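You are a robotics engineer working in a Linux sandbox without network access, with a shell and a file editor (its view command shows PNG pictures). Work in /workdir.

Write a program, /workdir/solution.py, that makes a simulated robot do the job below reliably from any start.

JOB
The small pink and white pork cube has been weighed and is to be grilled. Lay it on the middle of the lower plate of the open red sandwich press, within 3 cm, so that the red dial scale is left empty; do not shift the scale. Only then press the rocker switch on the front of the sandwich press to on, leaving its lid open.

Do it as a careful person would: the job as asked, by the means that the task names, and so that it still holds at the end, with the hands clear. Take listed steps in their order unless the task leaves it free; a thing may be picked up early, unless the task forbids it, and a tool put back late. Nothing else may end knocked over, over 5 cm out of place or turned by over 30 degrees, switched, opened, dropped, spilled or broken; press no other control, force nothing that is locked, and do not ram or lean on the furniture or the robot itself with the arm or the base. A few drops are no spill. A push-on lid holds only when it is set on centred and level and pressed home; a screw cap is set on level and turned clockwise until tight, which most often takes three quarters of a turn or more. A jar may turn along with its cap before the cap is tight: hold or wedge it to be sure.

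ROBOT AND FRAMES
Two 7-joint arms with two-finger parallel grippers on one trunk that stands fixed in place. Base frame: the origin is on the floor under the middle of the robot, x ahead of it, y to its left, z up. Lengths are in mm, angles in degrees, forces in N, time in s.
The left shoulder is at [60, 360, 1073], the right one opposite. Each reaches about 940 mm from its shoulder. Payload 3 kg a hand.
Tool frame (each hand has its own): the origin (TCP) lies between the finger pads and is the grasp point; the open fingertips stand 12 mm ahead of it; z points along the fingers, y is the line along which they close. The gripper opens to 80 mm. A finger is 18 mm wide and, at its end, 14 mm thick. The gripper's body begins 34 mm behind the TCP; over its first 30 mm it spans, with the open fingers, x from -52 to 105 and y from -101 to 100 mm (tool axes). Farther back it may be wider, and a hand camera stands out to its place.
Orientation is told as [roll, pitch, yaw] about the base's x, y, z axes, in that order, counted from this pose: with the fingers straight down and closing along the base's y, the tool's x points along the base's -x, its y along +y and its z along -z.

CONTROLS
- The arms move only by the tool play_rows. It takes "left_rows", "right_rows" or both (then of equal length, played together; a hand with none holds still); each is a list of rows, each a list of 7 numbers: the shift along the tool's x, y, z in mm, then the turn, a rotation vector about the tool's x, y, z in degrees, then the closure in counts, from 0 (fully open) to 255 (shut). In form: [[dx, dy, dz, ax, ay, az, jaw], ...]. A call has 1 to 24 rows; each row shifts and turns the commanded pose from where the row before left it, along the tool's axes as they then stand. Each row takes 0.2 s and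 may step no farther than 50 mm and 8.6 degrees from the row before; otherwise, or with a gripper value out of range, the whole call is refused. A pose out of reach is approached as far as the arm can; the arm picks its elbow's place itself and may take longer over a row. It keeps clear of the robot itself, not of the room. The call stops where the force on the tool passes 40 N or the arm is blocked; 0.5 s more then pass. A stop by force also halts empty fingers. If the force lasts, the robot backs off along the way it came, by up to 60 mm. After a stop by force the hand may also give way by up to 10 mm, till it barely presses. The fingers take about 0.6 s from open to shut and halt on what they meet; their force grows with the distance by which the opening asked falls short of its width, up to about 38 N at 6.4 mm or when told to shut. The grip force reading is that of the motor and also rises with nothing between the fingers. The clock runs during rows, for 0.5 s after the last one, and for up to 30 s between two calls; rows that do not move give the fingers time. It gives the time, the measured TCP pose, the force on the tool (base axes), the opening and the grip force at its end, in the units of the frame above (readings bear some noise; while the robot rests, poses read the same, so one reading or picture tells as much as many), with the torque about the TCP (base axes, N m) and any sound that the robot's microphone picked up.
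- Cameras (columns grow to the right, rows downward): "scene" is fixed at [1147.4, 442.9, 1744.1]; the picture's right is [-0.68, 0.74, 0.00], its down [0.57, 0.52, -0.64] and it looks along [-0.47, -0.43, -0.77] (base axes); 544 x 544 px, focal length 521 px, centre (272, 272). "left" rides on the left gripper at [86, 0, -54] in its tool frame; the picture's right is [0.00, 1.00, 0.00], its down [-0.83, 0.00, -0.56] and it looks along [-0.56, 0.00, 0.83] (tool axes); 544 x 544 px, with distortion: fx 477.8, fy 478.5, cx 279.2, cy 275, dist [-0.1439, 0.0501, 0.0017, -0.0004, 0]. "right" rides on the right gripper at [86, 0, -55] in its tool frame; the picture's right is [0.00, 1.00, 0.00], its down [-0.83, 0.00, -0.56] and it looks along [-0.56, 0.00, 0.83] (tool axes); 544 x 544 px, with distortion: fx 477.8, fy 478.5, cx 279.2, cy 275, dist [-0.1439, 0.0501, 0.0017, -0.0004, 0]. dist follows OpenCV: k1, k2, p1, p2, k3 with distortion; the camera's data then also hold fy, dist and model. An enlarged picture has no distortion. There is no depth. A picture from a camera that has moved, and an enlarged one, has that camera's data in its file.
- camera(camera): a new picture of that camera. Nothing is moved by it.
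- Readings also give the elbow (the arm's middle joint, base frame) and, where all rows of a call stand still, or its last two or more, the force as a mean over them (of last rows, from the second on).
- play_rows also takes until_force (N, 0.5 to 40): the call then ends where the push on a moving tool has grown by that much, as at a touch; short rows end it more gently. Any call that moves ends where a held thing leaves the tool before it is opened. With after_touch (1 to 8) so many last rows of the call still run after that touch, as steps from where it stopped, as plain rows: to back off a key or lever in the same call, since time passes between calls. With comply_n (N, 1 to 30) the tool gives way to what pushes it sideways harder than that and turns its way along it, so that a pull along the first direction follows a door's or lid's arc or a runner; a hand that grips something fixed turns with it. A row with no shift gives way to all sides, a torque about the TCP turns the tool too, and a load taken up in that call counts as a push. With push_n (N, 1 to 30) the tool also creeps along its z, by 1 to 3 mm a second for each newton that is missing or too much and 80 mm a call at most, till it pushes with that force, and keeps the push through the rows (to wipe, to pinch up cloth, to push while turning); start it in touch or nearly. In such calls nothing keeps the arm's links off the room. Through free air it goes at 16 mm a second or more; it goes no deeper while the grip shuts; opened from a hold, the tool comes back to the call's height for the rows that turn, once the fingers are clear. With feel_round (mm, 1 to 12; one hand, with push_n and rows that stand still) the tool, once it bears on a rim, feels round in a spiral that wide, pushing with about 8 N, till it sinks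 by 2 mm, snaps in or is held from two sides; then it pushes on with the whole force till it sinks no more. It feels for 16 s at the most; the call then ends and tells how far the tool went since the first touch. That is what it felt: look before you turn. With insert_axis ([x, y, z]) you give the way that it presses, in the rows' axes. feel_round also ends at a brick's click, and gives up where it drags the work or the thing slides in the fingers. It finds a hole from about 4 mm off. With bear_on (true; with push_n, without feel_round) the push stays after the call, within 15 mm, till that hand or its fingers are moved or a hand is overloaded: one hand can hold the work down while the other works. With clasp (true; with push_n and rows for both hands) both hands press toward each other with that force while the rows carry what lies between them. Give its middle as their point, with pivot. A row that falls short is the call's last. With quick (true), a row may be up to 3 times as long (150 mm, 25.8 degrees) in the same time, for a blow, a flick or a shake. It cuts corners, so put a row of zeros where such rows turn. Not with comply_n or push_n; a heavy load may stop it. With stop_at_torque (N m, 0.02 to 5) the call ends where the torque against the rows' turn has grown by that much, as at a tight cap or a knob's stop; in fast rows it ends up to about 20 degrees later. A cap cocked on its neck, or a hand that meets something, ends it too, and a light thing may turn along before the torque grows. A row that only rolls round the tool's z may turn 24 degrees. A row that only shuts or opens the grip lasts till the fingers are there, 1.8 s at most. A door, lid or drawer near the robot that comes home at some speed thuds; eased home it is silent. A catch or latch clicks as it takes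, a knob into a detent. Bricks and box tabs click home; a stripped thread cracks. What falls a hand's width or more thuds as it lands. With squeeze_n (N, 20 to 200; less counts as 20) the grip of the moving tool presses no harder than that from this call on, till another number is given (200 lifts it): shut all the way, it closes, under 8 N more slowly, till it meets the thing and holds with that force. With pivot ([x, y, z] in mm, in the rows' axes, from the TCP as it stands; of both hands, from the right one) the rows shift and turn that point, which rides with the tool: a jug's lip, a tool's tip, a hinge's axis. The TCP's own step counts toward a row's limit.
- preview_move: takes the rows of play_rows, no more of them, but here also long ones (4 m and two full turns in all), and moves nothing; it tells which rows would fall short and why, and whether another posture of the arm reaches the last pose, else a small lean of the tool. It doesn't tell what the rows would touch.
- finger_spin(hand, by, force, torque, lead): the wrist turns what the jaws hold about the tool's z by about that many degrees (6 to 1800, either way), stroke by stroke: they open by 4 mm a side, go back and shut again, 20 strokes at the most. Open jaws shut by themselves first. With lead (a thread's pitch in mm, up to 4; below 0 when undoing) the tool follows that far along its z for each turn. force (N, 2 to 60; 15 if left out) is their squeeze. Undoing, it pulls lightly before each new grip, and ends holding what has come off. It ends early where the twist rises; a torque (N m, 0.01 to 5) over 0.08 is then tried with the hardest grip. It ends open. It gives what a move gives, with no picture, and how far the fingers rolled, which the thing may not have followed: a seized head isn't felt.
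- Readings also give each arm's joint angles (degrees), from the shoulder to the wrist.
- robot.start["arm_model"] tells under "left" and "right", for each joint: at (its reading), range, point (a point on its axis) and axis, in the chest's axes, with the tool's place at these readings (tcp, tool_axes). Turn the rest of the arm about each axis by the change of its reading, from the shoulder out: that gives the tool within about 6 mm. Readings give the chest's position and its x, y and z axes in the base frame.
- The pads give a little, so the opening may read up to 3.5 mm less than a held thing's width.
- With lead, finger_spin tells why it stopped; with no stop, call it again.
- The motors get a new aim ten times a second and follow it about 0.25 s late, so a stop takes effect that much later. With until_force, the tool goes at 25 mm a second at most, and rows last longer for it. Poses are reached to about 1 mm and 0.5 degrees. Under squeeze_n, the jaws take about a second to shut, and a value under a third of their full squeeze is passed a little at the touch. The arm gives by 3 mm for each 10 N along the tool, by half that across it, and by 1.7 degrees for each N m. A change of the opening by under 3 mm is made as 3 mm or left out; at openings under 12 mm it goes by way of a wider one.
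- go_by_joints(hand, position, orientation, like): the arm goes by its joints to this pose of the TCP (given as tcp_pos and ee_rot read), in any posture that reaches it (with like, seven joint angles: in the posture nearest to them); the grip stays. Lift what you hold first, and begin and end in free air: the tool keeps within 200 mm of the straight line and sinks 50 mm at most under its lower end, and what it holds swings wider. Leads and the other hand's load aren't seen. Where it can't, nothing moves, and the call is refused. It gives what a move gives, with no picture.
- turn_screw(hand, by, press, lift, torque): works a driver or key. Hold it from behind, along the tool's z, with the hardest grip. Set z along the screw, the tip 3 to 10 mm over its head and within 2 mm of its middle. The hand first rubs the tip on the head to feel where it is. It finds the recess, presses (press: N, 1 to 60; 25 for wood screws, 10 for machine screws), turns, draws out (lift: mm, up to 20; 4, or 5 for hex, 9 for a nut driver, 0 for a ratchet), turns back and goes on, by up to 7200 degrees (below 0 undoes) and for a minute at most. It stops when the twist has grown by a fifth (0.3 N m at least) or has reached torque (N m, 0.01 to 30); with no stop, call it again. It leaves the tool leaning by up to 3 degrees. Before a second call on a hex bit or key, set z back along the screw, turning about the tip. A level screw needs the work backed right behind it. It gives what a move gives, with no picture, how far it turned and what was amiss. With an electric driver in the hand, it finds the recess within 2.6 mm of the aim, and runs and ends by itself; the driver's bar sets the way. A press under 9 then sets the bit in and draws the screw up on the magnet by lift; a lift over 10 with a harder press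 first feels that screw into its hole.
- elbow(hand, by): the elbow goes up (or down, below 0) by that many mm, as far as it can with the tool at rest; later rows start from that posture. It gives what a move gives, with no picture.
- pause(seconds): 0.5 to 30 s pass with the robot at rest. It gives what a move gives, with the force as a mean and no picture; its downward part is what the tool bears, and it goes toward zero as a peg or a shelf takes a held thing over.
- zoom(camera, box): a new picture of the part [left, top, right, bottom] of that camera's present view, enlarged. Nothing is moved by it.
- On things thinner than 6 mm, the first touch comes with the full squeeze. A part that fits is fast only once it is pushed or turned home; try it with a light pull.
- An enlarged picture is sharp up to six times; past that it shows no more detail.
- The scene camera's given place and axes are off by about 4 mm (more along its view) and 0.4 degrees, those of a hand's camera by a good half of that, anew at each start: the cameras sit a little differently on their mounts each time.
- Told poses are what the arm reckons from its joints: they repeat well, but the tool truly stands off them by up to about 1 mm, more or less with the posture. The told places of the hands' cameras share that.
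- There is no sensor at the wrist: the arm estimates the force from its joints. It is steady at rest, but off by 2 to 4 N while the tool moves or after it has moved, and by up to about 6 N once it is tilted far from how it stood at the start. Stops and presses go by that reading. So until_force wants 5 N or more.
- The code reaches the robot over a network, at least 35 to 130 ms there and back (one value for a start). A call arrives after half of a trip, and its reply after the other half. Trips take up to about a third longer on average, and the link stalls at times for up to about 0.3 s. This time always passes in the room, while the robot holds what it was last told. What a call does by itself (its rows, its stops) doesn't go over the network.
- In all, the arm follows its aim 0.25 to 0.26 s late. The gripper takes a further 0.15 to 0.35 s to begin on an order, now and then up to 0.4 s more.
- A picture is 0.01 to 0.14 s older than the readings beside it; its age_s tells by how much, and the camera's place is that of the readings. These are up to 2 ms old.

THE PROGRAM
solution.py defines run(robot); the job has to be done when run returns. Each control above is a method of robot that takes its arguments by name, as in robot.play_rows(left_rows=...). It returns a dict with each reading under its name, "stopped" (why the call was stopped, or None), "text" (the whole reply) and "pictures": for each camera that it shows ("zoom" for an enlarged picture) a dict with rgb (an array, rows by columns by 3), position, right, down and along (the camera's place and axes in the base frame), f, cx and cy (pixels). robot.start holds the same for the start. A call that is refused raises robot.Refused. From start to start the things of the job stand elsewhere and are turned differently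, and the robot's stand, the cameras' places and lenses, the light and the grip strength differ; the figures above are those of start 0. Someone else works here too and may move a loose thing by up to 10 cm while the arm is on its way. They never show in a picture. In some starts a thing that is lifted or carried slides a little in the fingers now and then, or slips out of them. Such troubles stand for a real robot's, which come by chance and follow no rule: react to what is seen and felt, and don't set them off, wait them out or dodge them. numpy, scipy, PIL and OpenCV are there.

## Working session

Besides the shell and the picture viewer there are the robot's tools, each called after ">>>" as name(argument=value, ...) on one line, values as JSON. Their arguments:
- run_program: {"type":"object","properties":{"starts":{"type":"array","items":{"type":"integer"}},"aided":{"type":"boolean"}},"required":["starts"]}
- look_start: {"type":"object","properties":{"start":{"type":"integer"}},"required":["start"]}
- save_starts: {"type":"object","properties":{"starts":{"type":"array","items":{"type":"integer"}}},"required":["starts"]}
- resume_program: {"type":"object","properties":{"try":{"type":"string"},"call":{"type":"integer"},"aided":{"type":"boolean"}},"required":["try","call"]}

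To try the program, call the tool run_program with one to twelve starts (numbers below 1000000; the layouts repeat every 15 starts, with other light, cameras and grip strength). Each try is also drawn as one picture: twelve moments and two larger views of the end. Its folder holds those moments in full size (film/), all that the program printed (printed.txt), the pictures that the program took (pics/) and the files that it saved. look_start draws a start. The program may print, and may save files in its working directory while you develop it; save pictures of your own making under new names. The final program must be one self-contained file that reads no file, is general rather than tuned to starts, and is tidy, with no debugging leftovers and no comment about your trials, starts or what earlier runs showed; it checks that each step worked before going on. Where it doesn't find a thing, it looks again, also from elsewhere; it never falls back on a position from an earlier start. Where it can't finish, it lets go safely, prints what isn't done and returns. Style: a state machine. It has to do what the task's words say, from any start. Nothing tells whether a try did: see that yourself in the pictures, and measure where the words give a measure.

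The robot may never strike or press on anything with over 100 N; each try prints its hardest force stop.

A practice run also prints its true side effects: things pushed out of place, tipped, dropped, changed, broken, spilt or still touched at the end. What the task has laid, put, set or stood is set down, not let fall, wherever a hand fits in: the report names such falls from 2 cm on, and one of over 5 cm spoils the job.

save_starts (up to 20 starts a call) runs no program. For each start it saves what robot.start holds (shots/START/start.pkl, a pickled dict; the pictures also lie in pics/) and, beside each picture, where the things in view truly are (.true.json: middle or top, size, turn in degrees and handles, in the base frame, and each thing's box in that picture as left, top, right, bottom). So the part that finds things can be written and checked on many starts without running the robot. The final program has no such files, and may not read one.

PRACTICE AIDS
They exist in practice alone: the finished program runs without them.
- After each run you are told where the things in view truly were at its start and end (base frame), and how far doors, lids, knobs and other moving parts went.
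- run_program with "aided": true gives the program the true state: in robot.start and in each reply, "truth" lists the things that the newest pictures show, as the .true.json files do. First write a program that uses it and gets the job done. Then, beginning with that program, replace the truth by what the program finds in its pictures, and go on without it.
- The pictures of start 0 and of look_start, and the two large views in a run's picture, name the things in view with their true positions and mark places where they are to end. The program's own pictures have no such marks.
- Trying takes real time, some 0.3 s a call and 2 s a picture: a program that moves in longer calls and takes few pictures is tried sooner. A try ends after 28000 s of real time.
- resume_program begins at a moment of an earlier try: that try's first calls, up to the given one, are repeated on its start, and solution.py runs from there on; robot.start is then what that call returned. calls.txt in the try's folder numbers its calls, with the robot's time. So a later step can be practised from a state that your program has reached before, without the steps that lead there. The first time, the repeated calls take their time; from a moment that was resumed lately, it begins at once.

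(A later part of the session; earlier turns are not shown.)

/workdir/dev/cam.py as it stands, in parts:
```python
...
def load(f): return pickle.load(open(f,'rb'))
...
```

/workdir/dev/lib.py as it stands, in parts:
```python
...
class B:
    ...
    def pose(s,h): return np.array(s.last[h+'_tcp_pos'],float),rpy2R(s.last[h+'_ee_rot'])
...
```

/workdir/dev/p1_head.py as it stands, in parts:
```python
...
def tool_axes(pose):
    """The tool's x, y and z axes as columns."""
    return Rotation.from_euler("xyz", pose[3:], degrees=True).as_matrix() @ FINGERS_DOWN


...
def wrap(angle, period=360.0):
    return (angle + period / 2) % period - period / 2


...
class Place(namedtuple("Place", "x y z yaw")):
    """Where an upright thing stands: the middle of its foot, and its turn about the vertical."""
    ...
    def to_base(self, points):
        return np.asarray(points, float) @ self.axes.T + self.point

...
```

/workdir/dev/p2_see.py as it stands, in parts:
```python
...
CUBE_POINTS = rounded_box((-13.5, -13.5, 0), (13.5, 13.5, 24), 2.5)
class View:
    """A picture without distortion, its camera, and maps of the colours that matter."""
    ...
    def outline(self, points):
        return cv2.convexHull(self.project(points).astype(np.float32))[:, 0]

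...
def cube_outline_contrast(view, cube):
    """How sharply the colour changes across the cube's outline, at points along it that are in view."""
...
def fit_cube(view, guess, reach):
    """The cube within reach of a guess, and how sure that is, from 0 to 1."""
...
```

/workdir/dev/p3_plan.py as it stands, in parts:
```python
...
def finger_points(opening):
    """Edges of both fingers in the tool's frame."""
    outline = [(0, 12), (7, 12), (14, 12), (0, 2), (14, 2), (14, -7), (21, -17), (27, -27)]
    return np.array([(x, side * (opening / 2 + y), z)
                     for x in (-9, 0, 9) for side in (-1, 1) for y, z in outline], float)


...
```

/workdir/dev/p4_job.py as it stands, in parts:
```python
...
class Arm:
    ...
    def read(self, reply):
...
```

View /workdir/dev/v.jpg

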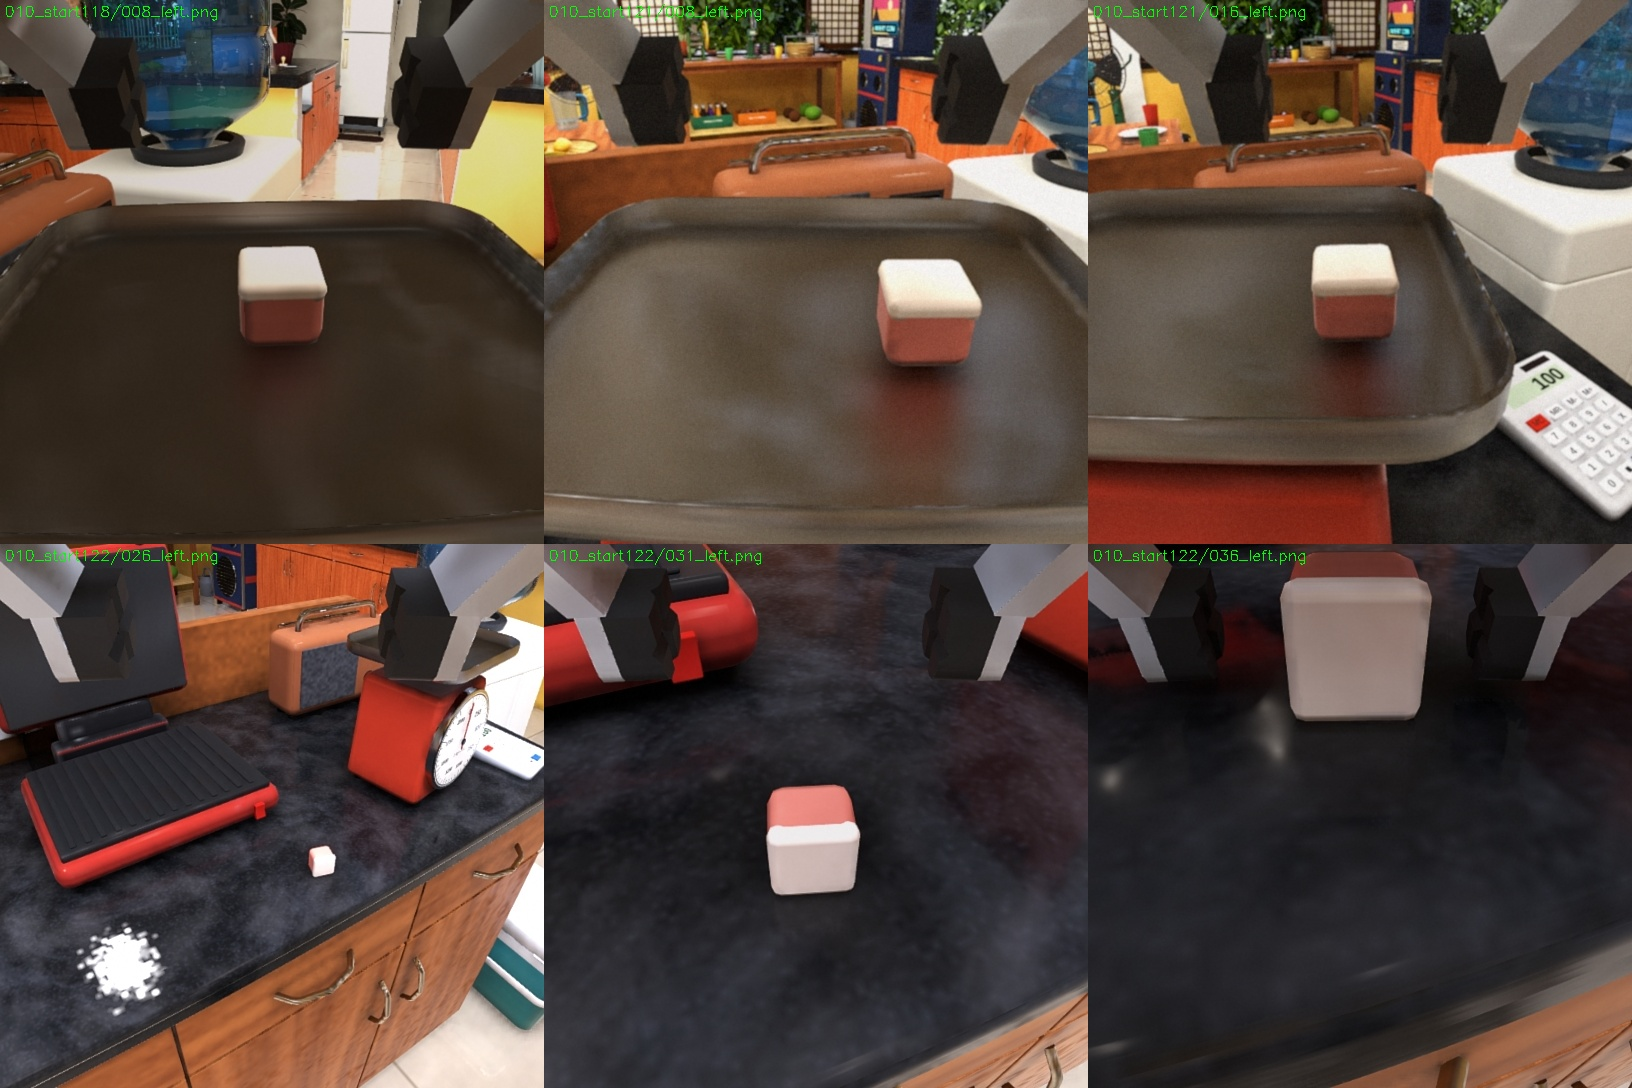

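```bash
cd /workdir; cat > dev/ds.py <<'EOF'
exec(open('dev/ev2.py').read().split("\nif __name__")[0])
import glob,re,os
def load_run(d):
    """list of dicts: view, kind (state that took it), scale, press, cube estimate after that state"""
    pics=sorted(p for p in glob.glob(d+'/pics/*.png') if not os.path.basename(p).startswith('000') and ('left' in p or 'right' in p))
    out=[];pend=[];sc=pr=None
    P=lambda line,k:(lambda m:m and Place(*map(float,m.group(1).split())))(re.search(k+r'\(([^)]*)\)',line))
    for line in open(d+'/log.txt'):
        if line.startswith('   look'):
            n=int(line.split()[1]); k=pickle.load(open(f'{d}/v{n:02d}.pkl','rb'))
            pend.append(dict(k,file=pics[n-1],run=d))
        elif re.match('[a-z]',line) and not line.startswith('lamp'):
            sc=P(line,'sc') or sc; pr=P(line,'pr') or pr
            for k in pend: out.append(dict(k,kind=line.split()[0],scale=sc,press=pr,cube=P(line,'cu')))
            pend=[]
    return out
def view_of(k):
    j=json.load(open(k['file'][:-3]+'json')); j['rgb']=cv2.imread(k['file'])[:,:,::-1]
    F=finger_points(k['width']); pose=k['pose']
    return View(j,[F[F[:,1]*s>0]@tool_axes(pose).T+pose[:3] for s in (-1,1)])
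EOF
cat runs/010_start118/pics/008_left.json | head -c 700; echo; cat > dev/t.py <<'EOF'
exec(open('dev/ds.py').read())
np.set_printoptions(suppress=True,precision=2,linewidth=200)
for d in sorted(glob.glob('runs/009_*')+glob.glob('runs/010_*')):
    for k in [k for k in load_run(d) if k['kind']=='aim_at_cube'][-1:]+[k for k in load_run(d) if k['kind']=='survey'][-2:-1]:
        v=view_of(k); c,s=fit_cube(v,k['cube'],12)
        ins=np.zeros_like(v.free); cv2.fillConvexPoly(ins,v.outline(c.to_base(CUBE_POINTS)).round().astype(np.int32),1)
        ins=cv2.erode(ins,np.ones((5,5)))>0; px=v.rgb[ins]; r=px[:,1]/px[:,0]
        def hsv(p): 
            if len(p)<10: return None
            h=cv2.cvtColor(np.median(p,0)[None,None],cv2.COLOR_RGB2HSV)[0,0]; return f'{wrap(h[0]):.0f}/{h[1]:.2f}/{h[2]:.0f} g{np.median(p[:,1]/p[:,0]):.2f}'
        print(d[-3:],k['kind'][:3],f'{s:.2f} con {np.mean(np.clip(cube_outline_contrast(v,c)/30,0,1)):.2f} W',hsv(px[r>.72]),'P',hsv(px[r<=.72]),end=' | ')
    print()
EOF
python3 dev/t.py
```

```text
{"position": [686.5, 33.3, 1170.3], "right": [0.9539, 0.3003, 0.002], "down": [0.1384, -0.4455, 0.8845], "along": [0.2665, -0.8435, -0.4665], "f": 477.8, "cx": 279.2, "cy": 275.0, "fy": 478.5, "dist": [-0.1439, 0.0501, 0.0017, -0.0004, 0], "model": "radial", "age_s": 0.043}
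105 aim 0.89 con 1.00 W 37/0.00/254 g1.00 P 10/0.62/190 g0.48 | 105 sur 0.97 con 1.00 W 42/0.02/255 g1.00 P 10/0.56/243 g0.54 | 
106 aim 0.78 con 1.00 W 46/0.15/254 g0.97 P 12/0.65/157 g0.48 | 106 sur 0.93 con 1.00 W 54/0.05/254 g1.00 P 12/0.57/244 g0.54 | 
107 aim 0.93 con 1.00 W -164/0.04/249 g1.03 P None | 107 sur 0.93 con 1.00 W 42/0.00/254 g1.00 P 12/0.54/224 g0.57 | 
108 aim 0.91 con 0.99 W 30/0.00/254 g1.00 P 8/0.56/144 g0.51 | 108 sur 0.88 con 1.00 W -3/0.00/253 g1.00 P 5/0.49/160 g0.55 | 
109 aim 0.96 con 1.00 W 59/0.00/255 g1.00 P None | 109 sur 0.92 con 1.00 W 50/0.01/255 g1.00 P 11/0.58/194 g0.53 | 
110 aim 1.00 con 1.00 W -63/0.00/255 g1.00 P None | 110 sur 0.95 con 1.00 W 31/0.00/254 g1.00 P 9/0.44/253 g0.63 | 
111 aim 0.96 con 1.00 W 59/0.02/231 g1.00 P None | 111 sur 0.92 con 1.00 W 45/0.02/253 g1.00 P 10/0.53/221 g0.57 | 
112 aim 0.94 con 1.00 W 33/0.00/254 g1.00 P 10/0.56/211 g0.54 | 112 sur 0.97 con 1.00 W 10/0.00/254 g1.00 P 13/0.48/252 g0.63 | 
113 aim 0.90 con 1.00 W 58/0.04/255 g1.00 P 10/0.61/233 g0.50 | 113 sur 0.93 con 1.00 W 34/0.00/254 g1.00 P 11/0.52/247 g0.56 | 
114 aim 0.95 con 1.00 W 40/0.02/251 g0.99 P 10/0.59/153 g0.51 | 114 sur 0.97 con 1.00 W 32/0.02/247 g0.99 P 9/0.54/215 g0.55 | 
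115 aim 0.90 con 0.97 W -152/0.04/238 g1.02 P 9/0.51/162 g0.56 | 115 sur 0.92 con 1.00 W -149/0.03/240 g1.02 P 9/0.49/207 g0.58 | 
116 aim 0.86 con 0.97 W 36/0.00/254 g1.00 P 12/0.61/170 g0.51 | 116 sur 0.96 con 1.00 W 36/0.00/254 g1.00 P 13/0.52/251 g0.60 | 
117 aim 0.98 con 1.00 W -87/0.00/248 g1.00 P None | 117 sur 0.93 con 1.00 W -10/0.01/231 g0.99 P 10/0.53/210 g0.56 | 
118 aim 0.64 con 0.89 W 38/0.09/204 g0.96 P 11/0.64/85 g0.47 | 118 sur 0.90 con 1.00 W 22/0.08/224 g0.96 P 11/0.57/166 g0.54 | 
119 aim 1.00 con 1.00 W 32/0.08/255 g0.97 P None | 119 sur 0.99 con 1.00 W 54/0.05/255 g1.00 P 12/0.49/254 g0.61 | 
120 aim 0.95 con 1.00 W -160/0.06/224 g1.04 P 12/0.57/184 g0.54 | 120 sur 0.96 con 1.00 W 33/0.00/254 g1.00 P 15/0.44/254 g0.67 | 
121 aim 0.77 con 0.98 W 24/0.02/230 g0.99 P 11/0.66/146 g0.47 | 121 sur 0.91 con 1.00 W 24/0.03/223 g0.99 P 11/0.56/191 g0.54 | 
122 aim 0.94 con 1.00 W 9/0.12/206 g0.90 P 5/0.45/234 g0.59 | 122 sur 0.92 con 1.00 W -16/0.01/231 g0.99 P None | 
123 aim 0.85 con 1.00 W 50/0.01/255 g1.00 P 12/0.66/194 g0.47 | 123 sur 0.96 con 1.00 W 31/0.00/254 g1.00 P 13/0.55/250 g0.56 | 
124 aim 0.92 con 1.00 W 42/0.00/254 g1.00 P None | 124 sur 0.95 con 1.00 W 15/0.03/251 g0.99 P 10/0.56/186 g0.53 | 
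```

```bash
cd /workdir; cat dev/build.sh; wc -l dev/p*.py; cat dev/p1_head.py dev/p2_see.py
```

```text
#!/bin/sh
cd /workdir
cat dev/p1_head.py dev/p2_see.py dev/p3_plan.py dev/p4_job.py > solution.py
[ "$1" = final ] || cat dev/p5_log.py >> solution.py
python3 -m py_compile solution.py && wc -l solution.py
  127 dev/p1_head.py
  241 dev/p2_see.py
  308 dev/p3_plan.py
  310 dev/p4_job.py
   50 dev/p5_log.py
 1036 total
"""Lay the pork cube from the dial scale on the open sandwich press, then switch the press on.

A state machine (class Job) finds the things by fitting their shapes to the pictures, plans each
move against a model of the arms and the room, and checks every step before it takes the next.
Lengths are in mm and angles in degrees.  A pose is [x, y, z, roll, pitch, yaw] of a hand's TCP.
"""
import copy
from collections import Counter, defaultdict, namedtuple
from contextlib import suppress
from itertools import islice, product

import cv2
import numpy as np
from scipy.optimize import minimize
from scipy.spatial.transform import Rotation

HANDS = ("left", "right")
SIDE = {"left": 1, "right": -1}

# Heights of the surfaces on which the cube can lie.
COUNTER_Z = 880.0
PLATE_Z = COUNTER_Z + 58
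PAN_Z = COUNTER_Z + 201

CUBE_SIZE = np.array([28.0, 26.0, 24.0])

# The press's frame lies on the counter under the plate's middle, with x toward the hinge.
ROCKER_SPOT = np.array([-123.0, -110.0, 21.0])      # on the half that switches it on
LAMP_SPOT = np.array([-115.0, -85.0, 27.0])
PLATE_MIDDLE = np.array([0.0, 0.0, PLATE_Z - COUNTER_Z])
# Where one hand may leave the cube for the other, if neither reaches all the way.
RELAY_ON_PLATE = [(-70, -108, PLATE_Z - COUNTER_Z), (-72, -55, PLATE_Z - COUNTER_Z)]
RELAY_ON_PAN = [(x, y, PAN_Z - COUNTER_Z) for x, y in ((0, 0), (45, 30), (45, -30), (-45, 30), (-45, -30))]
RELAY_ON_COUNTER = [(-200, -50, 0), (-200, 40, 0)]

# Grips, the best first: (fingertips' height over the cube's foot, opening, cost).
# The high one clears the pan's rim.
GRIP_STYLES = [(5, 56, 0), (5, 46, 10), (5, 38, 25), (13, 52, 35)]
SKEWS = (0, 22, -22)                # off the cube's faces; the fingers square it up as they close
TILTS = (0, 10, 20, 28, 36, -10, -20, -30, -40, -48, -56)
STAND_OFF = 70.0                    # from here the hand's camera looks straight at the cube
TIGHT_CLEARANCE = 6.0
ROUTE_CLEARANCE = 28.0
ROUTE_CEILING = 1280.0
FULL_OPENING = 80.0
GENTLE_SQUEEZE = 20.0
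PLACED_WITHIN = 18.0                # of the plate's middle

# Working the rocker: distances of the fingertip ahead of it (and above it).
ROCKER_VIEW = (45.0, 70.0)
ROCKER_GAP = 12.0
ROCKER_STROKE = 19.0

# Poses to look from, as (point, yaw, tilt).  An idle hand waits at its first one.
LOOKOUTS = {"left": [((390, 290, 1260), -33, 18), ((600, 60, 1280), -15, -8), ((520, -80, 1280), -40, 0)],
            "right": [((390, -330, 1260), 15, 18), ((620, -380, 1280), 25, -5), ((520, -60, 1280), 20, 0)]}

# Obstacles, as boxes (low corner, high corner) in the frame of the thing that they go with.
PRESS_BOXES = [((-115, -150, 0), (115, 150, 46)),           # base
               ((-103, -138, 40), (103, 138, 58)),          # lower plate
               ((112, -95, 0), (150, 95, 95)),              # hinge
               ((130, -150, 60), (260, 150, 380))]          # open lid
ROCKER_BOX = ((-124, -117, 17), (-115, -103, 38))
SCALE_BOXES = [((-80, -72, 0), (80, 65, 165)),              # body and dial
               ((-100, -85, 194), (100, 85, 201)),          # pan
               ((-100, -85, 194), (-94, 85, 213)), ((94, -85, 194), (100, 85, 213)),
               ((-100, -85, 194), (100, -79, 213)), ((-100, 79, 194), (100, 85, 213))]
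ROOM_BOXES = [((-300, -640, -880), (300, 1500, 0)),         # counter
              ((-110, 215, 0), (300, 900, 355)),            # cake case
              ((110, -600, 0), (260, -305, 215)),           # radio
              ((230, -640, 0), (300, 900, 150)),            # back board
              ((-260, -630, 0), (-100, -490, 20))]          # calculator


# ---------------------------------------------------------------------------------- geometry

FINGERS_DOWN = np.diag([-1.0, 1.0, -1.0])


def tool_axes(pose):
    """The tool's x, y and z axes as columns."""
    return Rotation.from_euler("xyz", pose[3:], degrees=True).as_matrix() @ FINGERS_DOWN


def make_pose(point, yaw, tilt=0.0, roll=0.0):
    """A positive tilt points the fingers away from the camera's side."""
    return np.array([*point, roll, -tilt, yaw], float)


def shifted(pose, shift):
    return pose + np.r_[shift, 0, 0, 0]


def backed(pose, distance):
    """The pose drawn back along the fingers."""
    return shifted(pose, -distance * tool_axes(pose)[:, 2])


def wrap(angle, period=360.0):
    return (angle + period / 2) % period - period / 2


def steps_between(start, goal, mm, degrees):
    turn = np.linalg.norm(goal[3:] - start[3:])
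    return max(1, int(np.ceil(max(np.linalg.norm(goal[:3] - start[:3]) / mm, turn / degrees))))


class Place(namedtuple("Place", "x y z yaw")):
    """Where an upright thing stands: the middle of its foot, and its turn about the vertical."""

    @property
    def point(self):
        return np.array(self[:3])

    @property
    def axes(self):
        c, s = np.cos(np.radians(self.yaw)), np.sin(np.radians(self.yaw))
        return np.array([[c, -s, 0], [s, c, 0], [0, 0, 1]])

    def to_base(self, points):
        return np.asarray(points, float) @ self.axes.T + self.point

    def to_local(self, points):
        return (np.asarray(points, float) - self.point) @ self.axes

    def distance(self, other):
        return float(np.linalg.norm(self.point - other.point))


# ---------------------------------------------------------------------------------- seeing

def rounded_box(low, high, radius):
    """Points whose hull is a box with rounded edges."""
    low, high = np.array(low, float) + radius, np.array(high, float) - radius
    ways = np.array([way for way in product((0, 1), repeat=3) if any(way)], float)
    ways *= radius / np.linalg.norm(ways, axis=1, keepdims=True)
    return np.concatenate([np.where(np.array(corner) > 0, high, low) + ways * corner
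                           for corner in product((-1, 1), repeat=3)])


def rounded_slab(half_x, half_y, radius, z):
    """The outline of a level rectangle with round corners."""
    return [(sx * (half_x - radius + radius * np.cos(a)), sy * (half_y - radius + radius * np.sin(a)), z)
            for sx, sy in product((-1, 1), repeat=2) for a in np.linspace(0, np.pi / 2, 4)]


# A shape is a list of convex parts: (points, is it red, the way it faces if it is one-sided).
# Later parts cover earlier ones, as they do when the thing is seen from above.
PRESS_SHAPE = [(rounded_box((-115, -150, 11), (115, 150, 47), 16), True, None),
               (rounded_box(*ROCKER_BOX, 1), True, None),
               (rounded_box((-98, -135, 46), (98, 135, 58), 2), False, None)]
SCALE_SHAPE = [(np.array(rounded_slab(80, 63, 8, 14) + rounded_slab(66, 61, 8, 165)), True, None),
               (np.array(rounded_slab(63, 58, 8, 166)), False, None),
               (np.array([(72 * np.cos(a), y, 89 + 72 * np.sin(a)) for y in (-70, -61)
                          for a in np.linspace(0, 2 * np.pi, 17)]), False, (0, -1, 0)),
               (np.array(rounded_slab(94, 79, 22, 198) + rounded_slab(100, 85, 26, 213)), False, None)]
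CUBE_POINTS = rounded_box((-13.5, -13.5, 0), (13.5, 13.5, 24), 2.5)


class View:
    """A picture without distortion, its camera, and maps of the colours that matter."""

    def __init__(self, picture, fingers=()):
        self.position = np.array(picture["position"], float)
        self.axes = np.array([picture["right"], picture["down"], picture["along"]], float)
        self.focal = np.array([picture["f"], picture.get("fy", picture["f"])], float)
        self.centre = np.array([picture["cx"], picture["cy"]], float) - 0.5
        rgb = np.ascontiguousarray(picture["rgb"], np.uint8)
        if picture.get("dist") is not None:
            lens = np.r_[np.c_[np.diag(self.focal), self.centre], [[0, 0, 1]]]
            rgb = cv2.undistort(rgb, lens, np.array(picture["dist"], float))
        self.rgb = cv2.GaussianBlur(rgb.astype(np.float32), (0, 0), 0.7)
        self.free = np.ones(rgb.shape[:2], np.uint8)
        for points in fingers:
            self.hide(points)

        hue, saturation, value = cv2.split(cv2.cvtColor(self.rgb, cv2.COLOR_RGB2HSV))
        hue = wrap(hue)
        redness = np.minimum.reduce([(saturation - 0.52) / 0.08, (14 - np.abs(hue)) / 3, (value - 35) / 15])
        self.red = np.clip(redness, -1, 1)
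        self.pink = (np.abs(hue - 2) < 16) & (saturation > 0.22) & (saturation < 0.7) & (value > 70)
        self.white = (saturation <= 0.25) & (value > 135)

    def depth(self, points):
        return (points - self.position) @ self.axes[2]

    def project(self, points):
        seen = (np.asarray(points) - self.position) @ self.axes.T
        return seen[..., :2] / np.maximum(seen[..., 2:], 5) * self.focal + self.centre

    def outline(self, points):
        return cv2.convexHull(self.project(points).astype(np.float32))[:, 0]

    def hide(self, points):
        """Leave out of every fit what a convex thing covers in this view."""
        cv2.fillConvexPoly(self.free, self.outline(points).round().astype(np.int32), 0)

    def without(self, shape, place):
        """This view with a thing left out."""
        view = copy.copy(self)
        view.free = self.free.copy()
        for points, _, _ in shape:
            view.hide(place.to_base(points))
        return view

    def sample(self, image, pixels):
        pixels = pixels.astype(np.float32).reshape(1, -1, 2)
        return cv2.remap(image, pixels, None, cv2.INTER_LINEAR)[0]


def polish(score, place, mm, degrees):
    """The place near the given one with the highest score."""
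    def moved(by):
        return Place(place.x + by[0] * mm, place.y + by[1] * mm, place.z, place.yaw + by[2] * degrees)

    best = minimize(lambda by: -score(moved(by)), np.zeros(3), method="Nelder-Mead",
                    options={"initial_simplex": np.r_[np.zeros((1, 3)), np.eye(3)], "xatol": 0.03,
                             "fatol": np.inf, "maxfev": 150})
    return moved(best.x)


class RedFit:
    """Lays the shape of a red appliance over the red in some views."""

    def __init__(self, shape, views, shrink=1):
        self.shape, self.views, self.shrink = shape, views, shrink
        self.maps = [cv2.resize(view.red * view.free, None, fx=1 / shrink, fy=1 / shrink,
                                interpolation=cv2.INTER_AREA) for view in views]

    def draw(self, place, view, size):
        """Where the thing would show red (255) and where it would show other colours (second plane)."""
        canvas = np.zeros((*size, 2), np.uint8)
        for points, red, facing in self.shape:
            points = place.to_base(points)
            if facing is not None and (view.position - points[0]) @ place.axes @ facing < 0:
                continue
            corners = ((view.outline(points) + 0.5) / self.shrink - 0.5) * 16
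            cv2.fillConvexPoly(canvas, corners.astype(np.int32), (255, 0) if red else (0, 255), shift=4)
        return canvas

    def tally(self, place):
        """How well the red agrees, and how much red there should be, in pixels."""
        agreement = area = 0.0
        for view, red in zip(self.views, self.maps):
            should_be_red, should_not = cv2.split(self.draw(place, view, red.shape))
            count = cv2.countNonZero(should_be_red)
            if count:
                agreement += cv2.mean(red, should_be_red)[0] * count
                agreement -= cv2.mean(np.maximum(red, 0), should_not)[0] * cv2.countNonZero(should_not)
                area += cv2.mean(np.abs(red), should_be_red)[0] * count
        return agreement * self.shrink ** 2, area * self.shrink ** 2

    def score(self, place):
        return self.tally(place)[0]


def fit_appliance(shape, views, guesses):
    """The place of a red appliance, sought from the guesses; None where it isn't clearly seen."""
    coarse, fine = RedFit(shape, views, shrink=4), RedFit(shape, views)
    likely = sorted(guesses, key=coarse.score, reverse=True)[:8]
    place = max((polish(coarse.score, guess, 15, 8) for guess in likely), key=coarse.score)
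    place = polish(fine.score, polish(fine.score, place, 5, 2), 2, 1)
    agreement, area = fine.tally(place)
    return place if area > 1500 and agreement > 0.55 * area else None


def counter_grid(step, yaws):
    return [Place(x, y, COUNTER_Z, yaw)
            for x in np.arange(560, 1010, step) for y in np.arange(-450, 460, step) for yaw in yaws]


def cube_outline_contrast(view, cube):
    """How sharply the colour changes across the cube's outline, at points along it that are in view."""
    corners = view.outline(cube.to_base(CUBE_POINTS))
    corners = np.r_[corners, corners[:1]]
    run = np.r_[0, np.cumsum(np.linalg.norm(np.diff(corners, axis=0), axis=1))]
    marks = np.linspace(0, run[-1], 72, endpoint=False)
    rim = np.c_[np.interp(marks, run, corners[:, 0]), np.interp(marks, run, corners[:, 1])]
    along = np.roll(rim, -1, axis=0) - np.roll(rim, 1, axis=0)
    outward = along[:, ::-1] * (1, -1) / np.linalg.norm(along, axis=1, keepdims=True)
    outward *= np.sign(np.sum(outward * (rim - rim.mean(axis=0)))) * max(1.2, run[-1] / 90)
    change = view.sample(view.rgb, rim - outward) - view.sample(view.rgb, rim + outward)
    contrast = np.maximum(change[:, :2].max(axis=1), 0)
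    return contrast[view.sample(view.free, rim + outward) > 0]


def fit_cube(view, guess, reach):
    """The cube within reach of a guess, and how sure that is, from 0 to 1."""
    def score(cube):
        return np.log1p(cube_outline_contrast(view, cube) / 15).sum()

    offsets = np.linspace(-reach, reach, 7)
    guesses = [Place(guess.x + dx, guess.y + dy, guess.z, yaw)
               for dx, dy, yaw in product(offsets, offsets, range(0, 90, 18))]
    likely = sorted(guesses, key=score, reverse=True)[:4]
    cube = max((polish(score, start, 2, 6) for start in likely), key=score)

    contrast = cube_outline_contrast(view, cube)
    inside = np.zeros_like(view.free)
    cv2.fillConvexPoly(inside, view.outline(cube.to_base(CUBE_POINTS)).round().astype(np.int32), 1)
    inside = (inside & view.free) > 0
    if len(contrast) < 45 or not inside.any():
        return cube, 0.0
    return cube, float(np.mean(np.clip(contrast / 30, 0, 1)) * (view.pink | view.white)[inside].mean())


def cube_hints(view, spots, count):
    """Those of the spots where the view shows a small pink or white patch on another ground."""
    middles = spots + (0, 0, CUBE_SIZE[2] / 2)
    pixels, per_mm = view.project(middles), view.focal[0] / np.maximum(view.depth(middles), 50)
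    limit = np.array(view.free.shape[::-1])

    def share(mask, outer, inner=0):
        total, sums, areas = cv2.integral(mask.astype(np.uint8) * view.free), [], []
        for half in (outer, inner):
            (x0, y0), (x1, y1) = (np.clip(pixels + sign * half * per_mm[:, None] + 0.5, 0, limit)
                                  .round().astype(int).T for sign in (-1, 1))
            sums.append(total[y1, x1] - total[y0, x1] - total[y1, x0] + total[y0, x0])
            areas.append((x1 - x0) * (y1 - y0))
        return (sums[0] - sums[1]) / np.maximum(areas[0] - areas[1], 1)

    either = view.pink | view.white
    pinkness = share(view.pink, 17) - share(view.pink, 34, 23)
    strength = share(either, 12) - share(either, 34, 23) + np.minimum(2 * pinkness, 0.5)
    hints = []
    while len(hints) < count and strength.max() > 0.55:
        hints.append(spots[strength.argmax()])
        strength[np.linalg.norm(spots - hints[-1], axis=1) < 35] = 0
    return hints


def find_cube(searches):
    """The cube that shows best in the searches, each a view and spots to look at; or None."""
    found = []
    for view, spots in searches:
        for hint in cube_hints(view, spots, 5):
            cube, sureness = fit_cube(view, Place(*hint, 0), 12)
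            if sureness > 0.7:
                found.append((sureness - view.depth(hint) / 3000, cube))        # near views are truer
    return max(found)[1] if found else None


def patch(place, low, high, z):
    """Points, a few mm apart, of a level rectangle given in a thing's frame."""
    spots = product(np.arange(low[0], high[0] + 1, 5), np.arange(low[1], high[1] + 1, 5), [z - place.z])
    return place.to_base(list(spots))


def find_cube_in_room(views, scale, press, room):
    """The cube on the scale's pan, on the press's plate or on the counter; or None."""
    pan = patch(scale, (-90, -75), (90, 75), PAN_Z)
    plate = patch(press, (-105, -140), (120, 140), PLATE_Z)
    counter = patch(room, (-300, -640), (230, 500), COUNTER_Z)
    searches = []
    for view in views:
        past_scale = view.without(SCALE_SHAPE, scale)
        searches += [(view, pan), (past_scale, plate), (past_scale.without(PRESS_SHAPE, press), counter)]
    return find_cube(searches)


def lamp_is_lit(view, press):
    """Whether a glaring spot shows where the press has its pilot lamp."""
    lamp = press.to_base(LAMP_SPOT)
    per_mm = view.focal[0] / view.depth(lamp)
    near = np.zeros_like(view.free)
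    cv2.circle(near, view.project(lamp).round().astype(int).tolist(), int(11 * per_mm), 1, -1)
    glaring = (view.rgb.min(axis=2) > 200) & (near & view.free > 0)
    return glaring.sum() > 4 * per_mm ** 2
```

```bash
cd /workdir; cat dev/p3_plan.py
```

```text
# ---------------------------------------------------------------------------------- planning

def box_skin(low, high, step):
    """Points spread over the faces of a box."""
    ticks = [np.linspace(a, b, int(np.ceil((b - a) / step)) + 1) for a, b in zip(low, high)]
    points = np.array(list(product(*ticks)))
    return points[(np.isclose(points, low) | np.isclose(points, high)).any(axis=1)]


def hand_balls(hand):
    """The hand without its fingers, as balls (x, y, z, radius) in the tool's frame."""
    side = SIDE[hand]
    skin = [box_skin((-17, -97, -101), (17, 97, -38), 18),                      # palm
            box_skin((-48, -14, -75), (-30, 14, -46), 18),                      # box on the palm
            [(x, y, z) for x, z in ((78, -59), (94, -51), (102, -66), (87, -76))
             for y in (-12, 0, 12)]]                                            # camera
    balls = [(*point, 4) for part in skin for point in part]
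    balls += [(40, 0, -86, 12), (60, 0, -77, 12)]                               # camera's stalk
    balls += [(0, 0, z, 48) for z in range(-130, -260, -25)]                    # wrist
    balls += [(x, side * y, -128, 26) for x, y in ((-28, 66), (-47, 47), (-66, 28), (-40, 40))]
    return np.array(balls, float)


def finger_points(opening):
    """Edges of both fingers in the tool's frame."""
    outline = [(0, 12), (7, 12), (14, 12), (0, 2), (14, 2), (14, -7), (21, -17), (27, -27)]
    return np.array([(x, side * (opening / 2 + y), z)
                     for x in (-9, 0, 9) for side in (-1, 1) for y, z in outline], float)


class Obstacles:
    """Upright boxes that the arms have to keep clear of."""

    DOUBT = np.array([5.0, 5.0, 0.0])       # places on the counter are less sure than heights

    def __init__(self, groups):
        boxes = [(place, *np.array(box, float)) for place, group in groups for box in group]
        self.axes = np.array([place.axes for place, _, _ in boxes])
        self.middles = np.array([place.to_base((low + high) / 2) for place, low, high in boxes])
        self.halves = np.array([(high - low) / 2 + self.DOUBT for _, low, high in boxes])

    def distances(self, points):
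        """From each point to the nearest box; below zero inside one."""
        beyond = np.abs((points - self.middles[:, None]) @ self.axes) - self.halves[:, None]
        outside = np.linalg.norm(np.maximum(beyond, 0), axis=2)
        return (outside + np.minimum(beyond.max(axis=2), 0)).min(axis=0)


class ArmModel:
    """Joints and shape of one arm."""

    STRETCHED = 38.0        # least bend of the elbow that is planned with
    JOINT_MARGIN = 6.0
    FINGER_ALLOWANCE = 6.0  # the fingers may come this much nearer to things than the hand

    def __init__(self, hand, start):
        model = start["arm_model"][hand]
        chest, chest_axes = np.array(start["chest position"]), np.array(start["chest axes"])
        self.at = np.array(model["at"], float)
        self.points = np.array(model["point"]) @ chest_axes + chest
        self.axes = np.array(model["axis"]) @ chest_axes
        self.axes /= np.linalg.norm(self.axes, axis=1, keepdims=True)
        self.tcp = np.array(model["tcp"]) @ chest_axes + chest
        self.tool = (np.array(model["tool_axes"]) @ chest_axes).T
        self.low, self.high = np.array(model["range"]).T
        self.low, self.high = self.low + self.JOINT_MARGIN, self.high - self.JOINT_MARGIN
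        self.low[3] = self.STRETCHED
        self.shoulder = self.points[0]
        self.balls = hand_balls(hand)

    def bearing(self, point):
        """The direction from the shoulder to a point, as a yaw."""
        return np.degrees(np.arctan2(point[1] - self.shoulder[1], point[0] - self.shoulder[0]))

    def forward(self, joints):
        """The joints' points and axes, the TCP and the tool's axes."""
        turns = Rotation.from_rotvec(self.axes * np.radians(joints - self.at)[:, None]).as_matrix()
        turn, shift = np.eye(3), np.zeros(3)
        points, axes = np.empty((7, 3)), np.empty((7, 3))
        for i in range(7):
            points[i], axes[i] = turn @ self.points[i] + shift, turn @ self.axes[i]
            turn = turn @ turns[i]
            shift = points[i] - turn @ self.points[i]
        return points, axes, turn @ self.tcp + shift, turn @ self.tool

    def follow(self, joints, pose):
        """The joint angles near the given ones that reach a pose, or None."""
        wanted = tool_axes(pose)
        for _ in range(12):
            points, axes, tcp, tool = self.forward(joints)
            turn = Rotation.from_matrix(wanted @ tool.T).as_rotvec()
            error = np.r_[(pose[:3] - tcp) / 300, turn]
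            if np.abs(error).max() < 0.004:
                return joints if np.all((joints >= self.low) & (joints <= self.high)) else None
            jacobian = np.c_[np.cross(axes, tcp - points) / 300, axes].T
            step = jacobian.T @ np.linalg.solve(jacobian @ jacobian.T + 1e-3 * np.eye(6), error)
            joints = joints + np.degrees(step) / max(1, np.abs(step).max() / 0.3)
        return None

    def hand_clearance(self, pose, opening, obstacles):
        """How near the hand comes to anything; with no opening given, the fingers don't count."""
        axes = tool_axes(pose)
        body = obstacles.distances(self.balls[:, :3] @ axes.T + pose[:3]) - self.balls[:, 3]
        if opening is None:
            return body.min()
        fingers = obstacles.distances(finger_points(opening) @ axes.T + pose[:3])
        return min(body.min(), fingers.min() + self.FINGER_ALLOWANCE)

    def arm_clearance(self, joints, obstacles):
        points, axes, _, _ = self.forward(joints)
        elbow, wrist, across = points[3], points[5], axes[5]
        forearm = [wrist + (elbow - wrist) * share + across * offset
                   for share in np.linspace(0, 1, 9) for offset in (-45, 0, 45)]
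        return obstacles.distances(np.array(forearm)).min() - 62

    def reach(self, joints, start, goal):
        """The joint angles after a straight move, whatever is in its way, or None."""
        for pose in np.linspace(start, goal, steps_between(start, goal, 150, 45) + 1)[1:]:
            joints = self.follow(joints, pose)
            if joints is None:
                break
        return joints

    def trace(self, joints, poses, opening, obstacles, clearance):
        """The joint angles after straight legs through the poses; None if they aren't clear."""
        for start, goal in zip(poses, poses[1:]):
            for pose in np.linspace(start, goal, steps_between(start, goal, 20, 8) + 1)[1:]:
                if self.hand_clearance(pose, opening, obstacles) < clearance:
                    return None
                joints = self.follow(joints, pose)
                if joints is None or self.arm_clearance(joints, obstacles) < clearance:
                    return None
        return joints

    def detours(self, pose, other):
        """Corners for a way between two poses: at the first, toward the other, above or drawn in."""
        inward = np.r_[(self.shoulder - pose[:3])[:2], 0]
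        inward /= np.linalg.norm(inward)
        corners = [shifted(pose, inward * back + (0, 0, min(up, max(ROUTE_CEILING - pose[2], 0))))
                   for back, up in ((0, 0), (0, 70), (100, 20), (40, 170), (100, 300), (220, 120), (220, 330))]
        if pose[2] > other[2]:
            for share in (0.4, 0.6, 0.8, 1.0):
                corners.append(pose + share * (other - pose))
                corners[-1][2] = pose[2] + 10
        return corners

    def route(self, joints, start, goal, opening, obstacles):
        """The shortest clear way to a pose: its corners and the last joint angles, or None."""
        def length(poses):
            return sum(steps_between(a, b, 1, 1) for a, b in zip(poses, poses[1:]))

        ways = sorted(([start, first, second, goal] for first in self.detours(start, goal)
                       for second in self.detours(goal, start)), key=length)
        ends = min(self.hand_clearance(pose, opening, obstacles) for pose in (start, goal)) - 1
        for clearance in sorted({min(ends, ROUTE_CLEARANCE), min(ends, ROUTE_CLEARANCE / 2)}, reverse=True):
            for poses in ways:
                last = self.trace(joints, poses, opening, obstacles, clearance)
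                if last is not None:
                    return poses[1:], last
        return None

    def can_visit(self, posture, stages, opening, obstacles, clearance):
        """Whether the arm finds a way to each stage, and can go straight through the stage's poses."""
        pose, joints = posture.pose, posture.joints
        for poses in stages:
            way = self.route(joints, pose, poses[0], opening, obstacles)
            joints = way and self.trace(way[1], poses, opening, obstacles, clearance)
            if joints is None:
                return False
            pose = poses[-1]
        return True


Posture = namedtuple("Posture", "model pose joints")
Grip = namedtuple("Grip", "pose opening cost")
Transfer = namedtuple("Transfer", "hand opening pick place")
Push = namedtuple("Push", "hand yaw tilt contact")


def raised(pose):
    """The pose in which a gripped cube is well off its ground."""
    return shifted(backed(pose, 25), (0, 0, 18))


def grip_at(point, yaw, tilt, styles, posture, obstacles):
    """The best of the styles to grip a cube with its foot at a point; None if too tight or too far."""
    model = posture.model
    tips_below_tcp = 12 * np.cos(np.radians(tilt)) + 9 * abs(np.sin(np.radians(tilt)))
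    for height, opening, cost in styles:
        pose = make_pose(point + (0, 0, height + tips_below_tcp), yaw, tilt)
        if model.hand_clearance(pose, opening, obstacles) >= TIGHT_CLEARANCE:
            break
    else:
        return None
    joints = model.reach(posture.joints, posture.pose, shifted(pose, (0, 0, 10)))
    if joints is None or model.arm_clearance(joints, obstacles) < TIGHT_CLEARANCE:
        return None
    slack = np.minimum(joints - model.low, model.high - joints)
    cramp = 2 * max(16 - model.hand_clearance(pose, None, obstacles), 0) + np.maximum(25 - slack, 0).sum()
    return Grip(pose, opening, cost + abs(tilt) / 2 + cramp) if slack.min() > 6 else None


def picks_of(cube, postures, obstacles):
    """The grips with which the cube can be taken, by hand and tilt."""
    picks = defaultdict(list)
    for (hand, posture), tilt, skew, quarter in product(postures.items(), TILTS, SKEWS, range(0, 360, 90)):
        middle = posture.model.bearing(cube.point) - 45 * SIDE[hand]        # of the wrist's range
        styles = [style for style in GRIP_STYLES if skew == 0 or style[1] > 50]
        yaw = middle + wrap(cube.yaw + quarter + skew - middle)
        grip = grip_at(cube.point, yaw, tilt, styles, posture, obstacles)
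        if grip:
            turning = abs(yaw - posture.pose[5])
            picks[hand, tilt].append(grip._replace(cost=grip.cost + 2.5 * abs(skew) + turning / 20))
    return picks


def can_transfer(transfer, posture, obstacles, clearance):
    _, opening, pick, place = transfer
    stages = ([backed(pick, STAND_OFF), pick, raised(pick)], [raised(place), place, backed(place, STAND_OFF)])
    return posture.model.can_visit(posture, stages, opening, obstacles, clearance)


def transfers(cube, picks, point, postures, obstacles):
    """Ways for one hand to take the cube and lay it at a point, the easiest first.

    The hand keeps its tilt from pick to place, so that the cube stays level.
    """
    options = []
    for (hand, tilt), grips in picks.items():
        posture = postures[hand]
        places = (grip_at(point, yaw, tilt, GRIP_STYLES[:1], posture, obstacles)
                  for yaw in posture.model.bearing(point) - SIDE[hand] * np.arange(-60, 220, 20))
        for pick, place in product(grips, filter(None, places)):
            cost = pick.cost + place.cost + abs(place.pose[5] - pick.pose[5]) / 10
            laid = np.r_[point + pick.pose[:3] - cube.point, place.pose[3:]]
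            options.append((cost, Transfer(hand, pick.opening, pick.pose, laid)))
    options.sort(key=lambda option: option[0])
    return (transfer for _, transfer in options[:20]
            if can_transfer(transfer, postures[transfer.hand], obstacles, TIGHT_CLEARANCE - 1))


def plan_transfer(cube, scale, press, postures, obstacles):
    """A transfer to the plate's middle, or else to a spot from which one can follow; or None."""
    def to_middle(cube, picks):
        return next(transfers(cube, picks, press.to_base(PLATE_MIDDLE), postures, obstacles), None)

    picks = picks_of(cube, postures, obstacles)
    direct = to_middle(cube, picks)
    if direct:
        return direct
    for spot in (*press.to_base(RELAY_ON_PLATE), *scale.to_base(RELAY_ON_PAN), *press.to_base(RELAY_ON_COUNTER)):
        for transfer in islice(transfers(cube, picks, spot, postures, obstacles), 2):
            left_there = Place(*spot, transfer.place[5])
            if to_middle(left_there, picks_of(left_there, postures, obstacles)):
                return transfer
    return None


def over_easy_ground(points, scale, press, room):
    """Where a cube that lay below the points could be taken up: on the pan, the plate or open counter.

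    No hand fits into the gap between the two appliances.
    """
    by_scale, by_press = np.abs(scale.to_local(points)[:, :2]), press.to_local(points)[:, :2]
    open_counter = (by_press[:, 0] < -140) & (room.to_local(points)[:, 0] > -225) & (by_scale > (120, 105)).any(axis=1)
    return open_counter | (by_scale < (95, 80)).all(axis=1) | (np.abs(by_press) < (95, 115)).all(axis=1)


def carrying_corners(posture, goal, scale, press, room, obstacles):
    """Corners for a way to the goal that keeps the cube low and over easy ground; none if straight is best."""
    start = posture.pose

    def cost(spot):
        return sum(np.linalg.norm((b - a)[:2]) * (9 - 8 * over_easy_ground(np.linspace(a, b, 80), scale, press, room).mean())
                   for a, b in ((start[:3], spot), (spot, goal[:3])))

    spots = press.to_base(list(product(range(-215, -150, 20), range(-260, 1, 20), [0])))
    for spot in sorted(spots, key=cost)[:10]:
        if cost(spot) > cost(start[:3]) - 20:
            break
        high = np.r_[spot[:2], max(start[2], goal[2]), goal[3:]]
        for low in np.linspace(np.r_[spot[:2], goal[2:]], high, 4):
            if posture.model.trace(posture.joints, [start, high, low, goal], 30, obstacles, 14) is not None:
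                return [high, low]
    return []


def push_pose(push, press, gap, up=0):
    """The pose in which the pushing fingertip stands a gap ahead of the rocker."""
    pose = make_pose((0, 0, 0), press.yaw + push.yaw, push.tilt)
    return shifted(pose, press.to_base(ROCKER_SPOT + (-gap, 0, up)) - tool_axes(pose) @ push.contact)


def plan_push(press, postures, obstacles):
    """The roomiest way to bring the tip of one open finger to the rocker, or None."""
    options = []
    for (hand, posture), side, tilt in product(postures.items(), (-1, 1), (20, 12, 28)):
        push = Push(hand, -4 * side, tilt, np.array([-9, side * (FULL_OPENING / 2 + 7), 12]))
        poses = [push_pose(push, press, *where) for where in (ROCKER_VIEW, (ROCKER_GAP, 0), (0, 0))]
        room = min(posture.model.hand_clearance(pose, None, obstacles) for pose in poses)
        options.append((min(room, 30) - 0.3 * abs(tilt - 20), push, poses))
    for _, push, poses in sorted(options, key=lambda option: option[0], reverse=True):
        posture = postures[push.hand]
        if posture.model.can_visit(posture, (poses[:1], poses[1:]), FULL_OPENING, obstacles, 0):
            return push
    return None
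```

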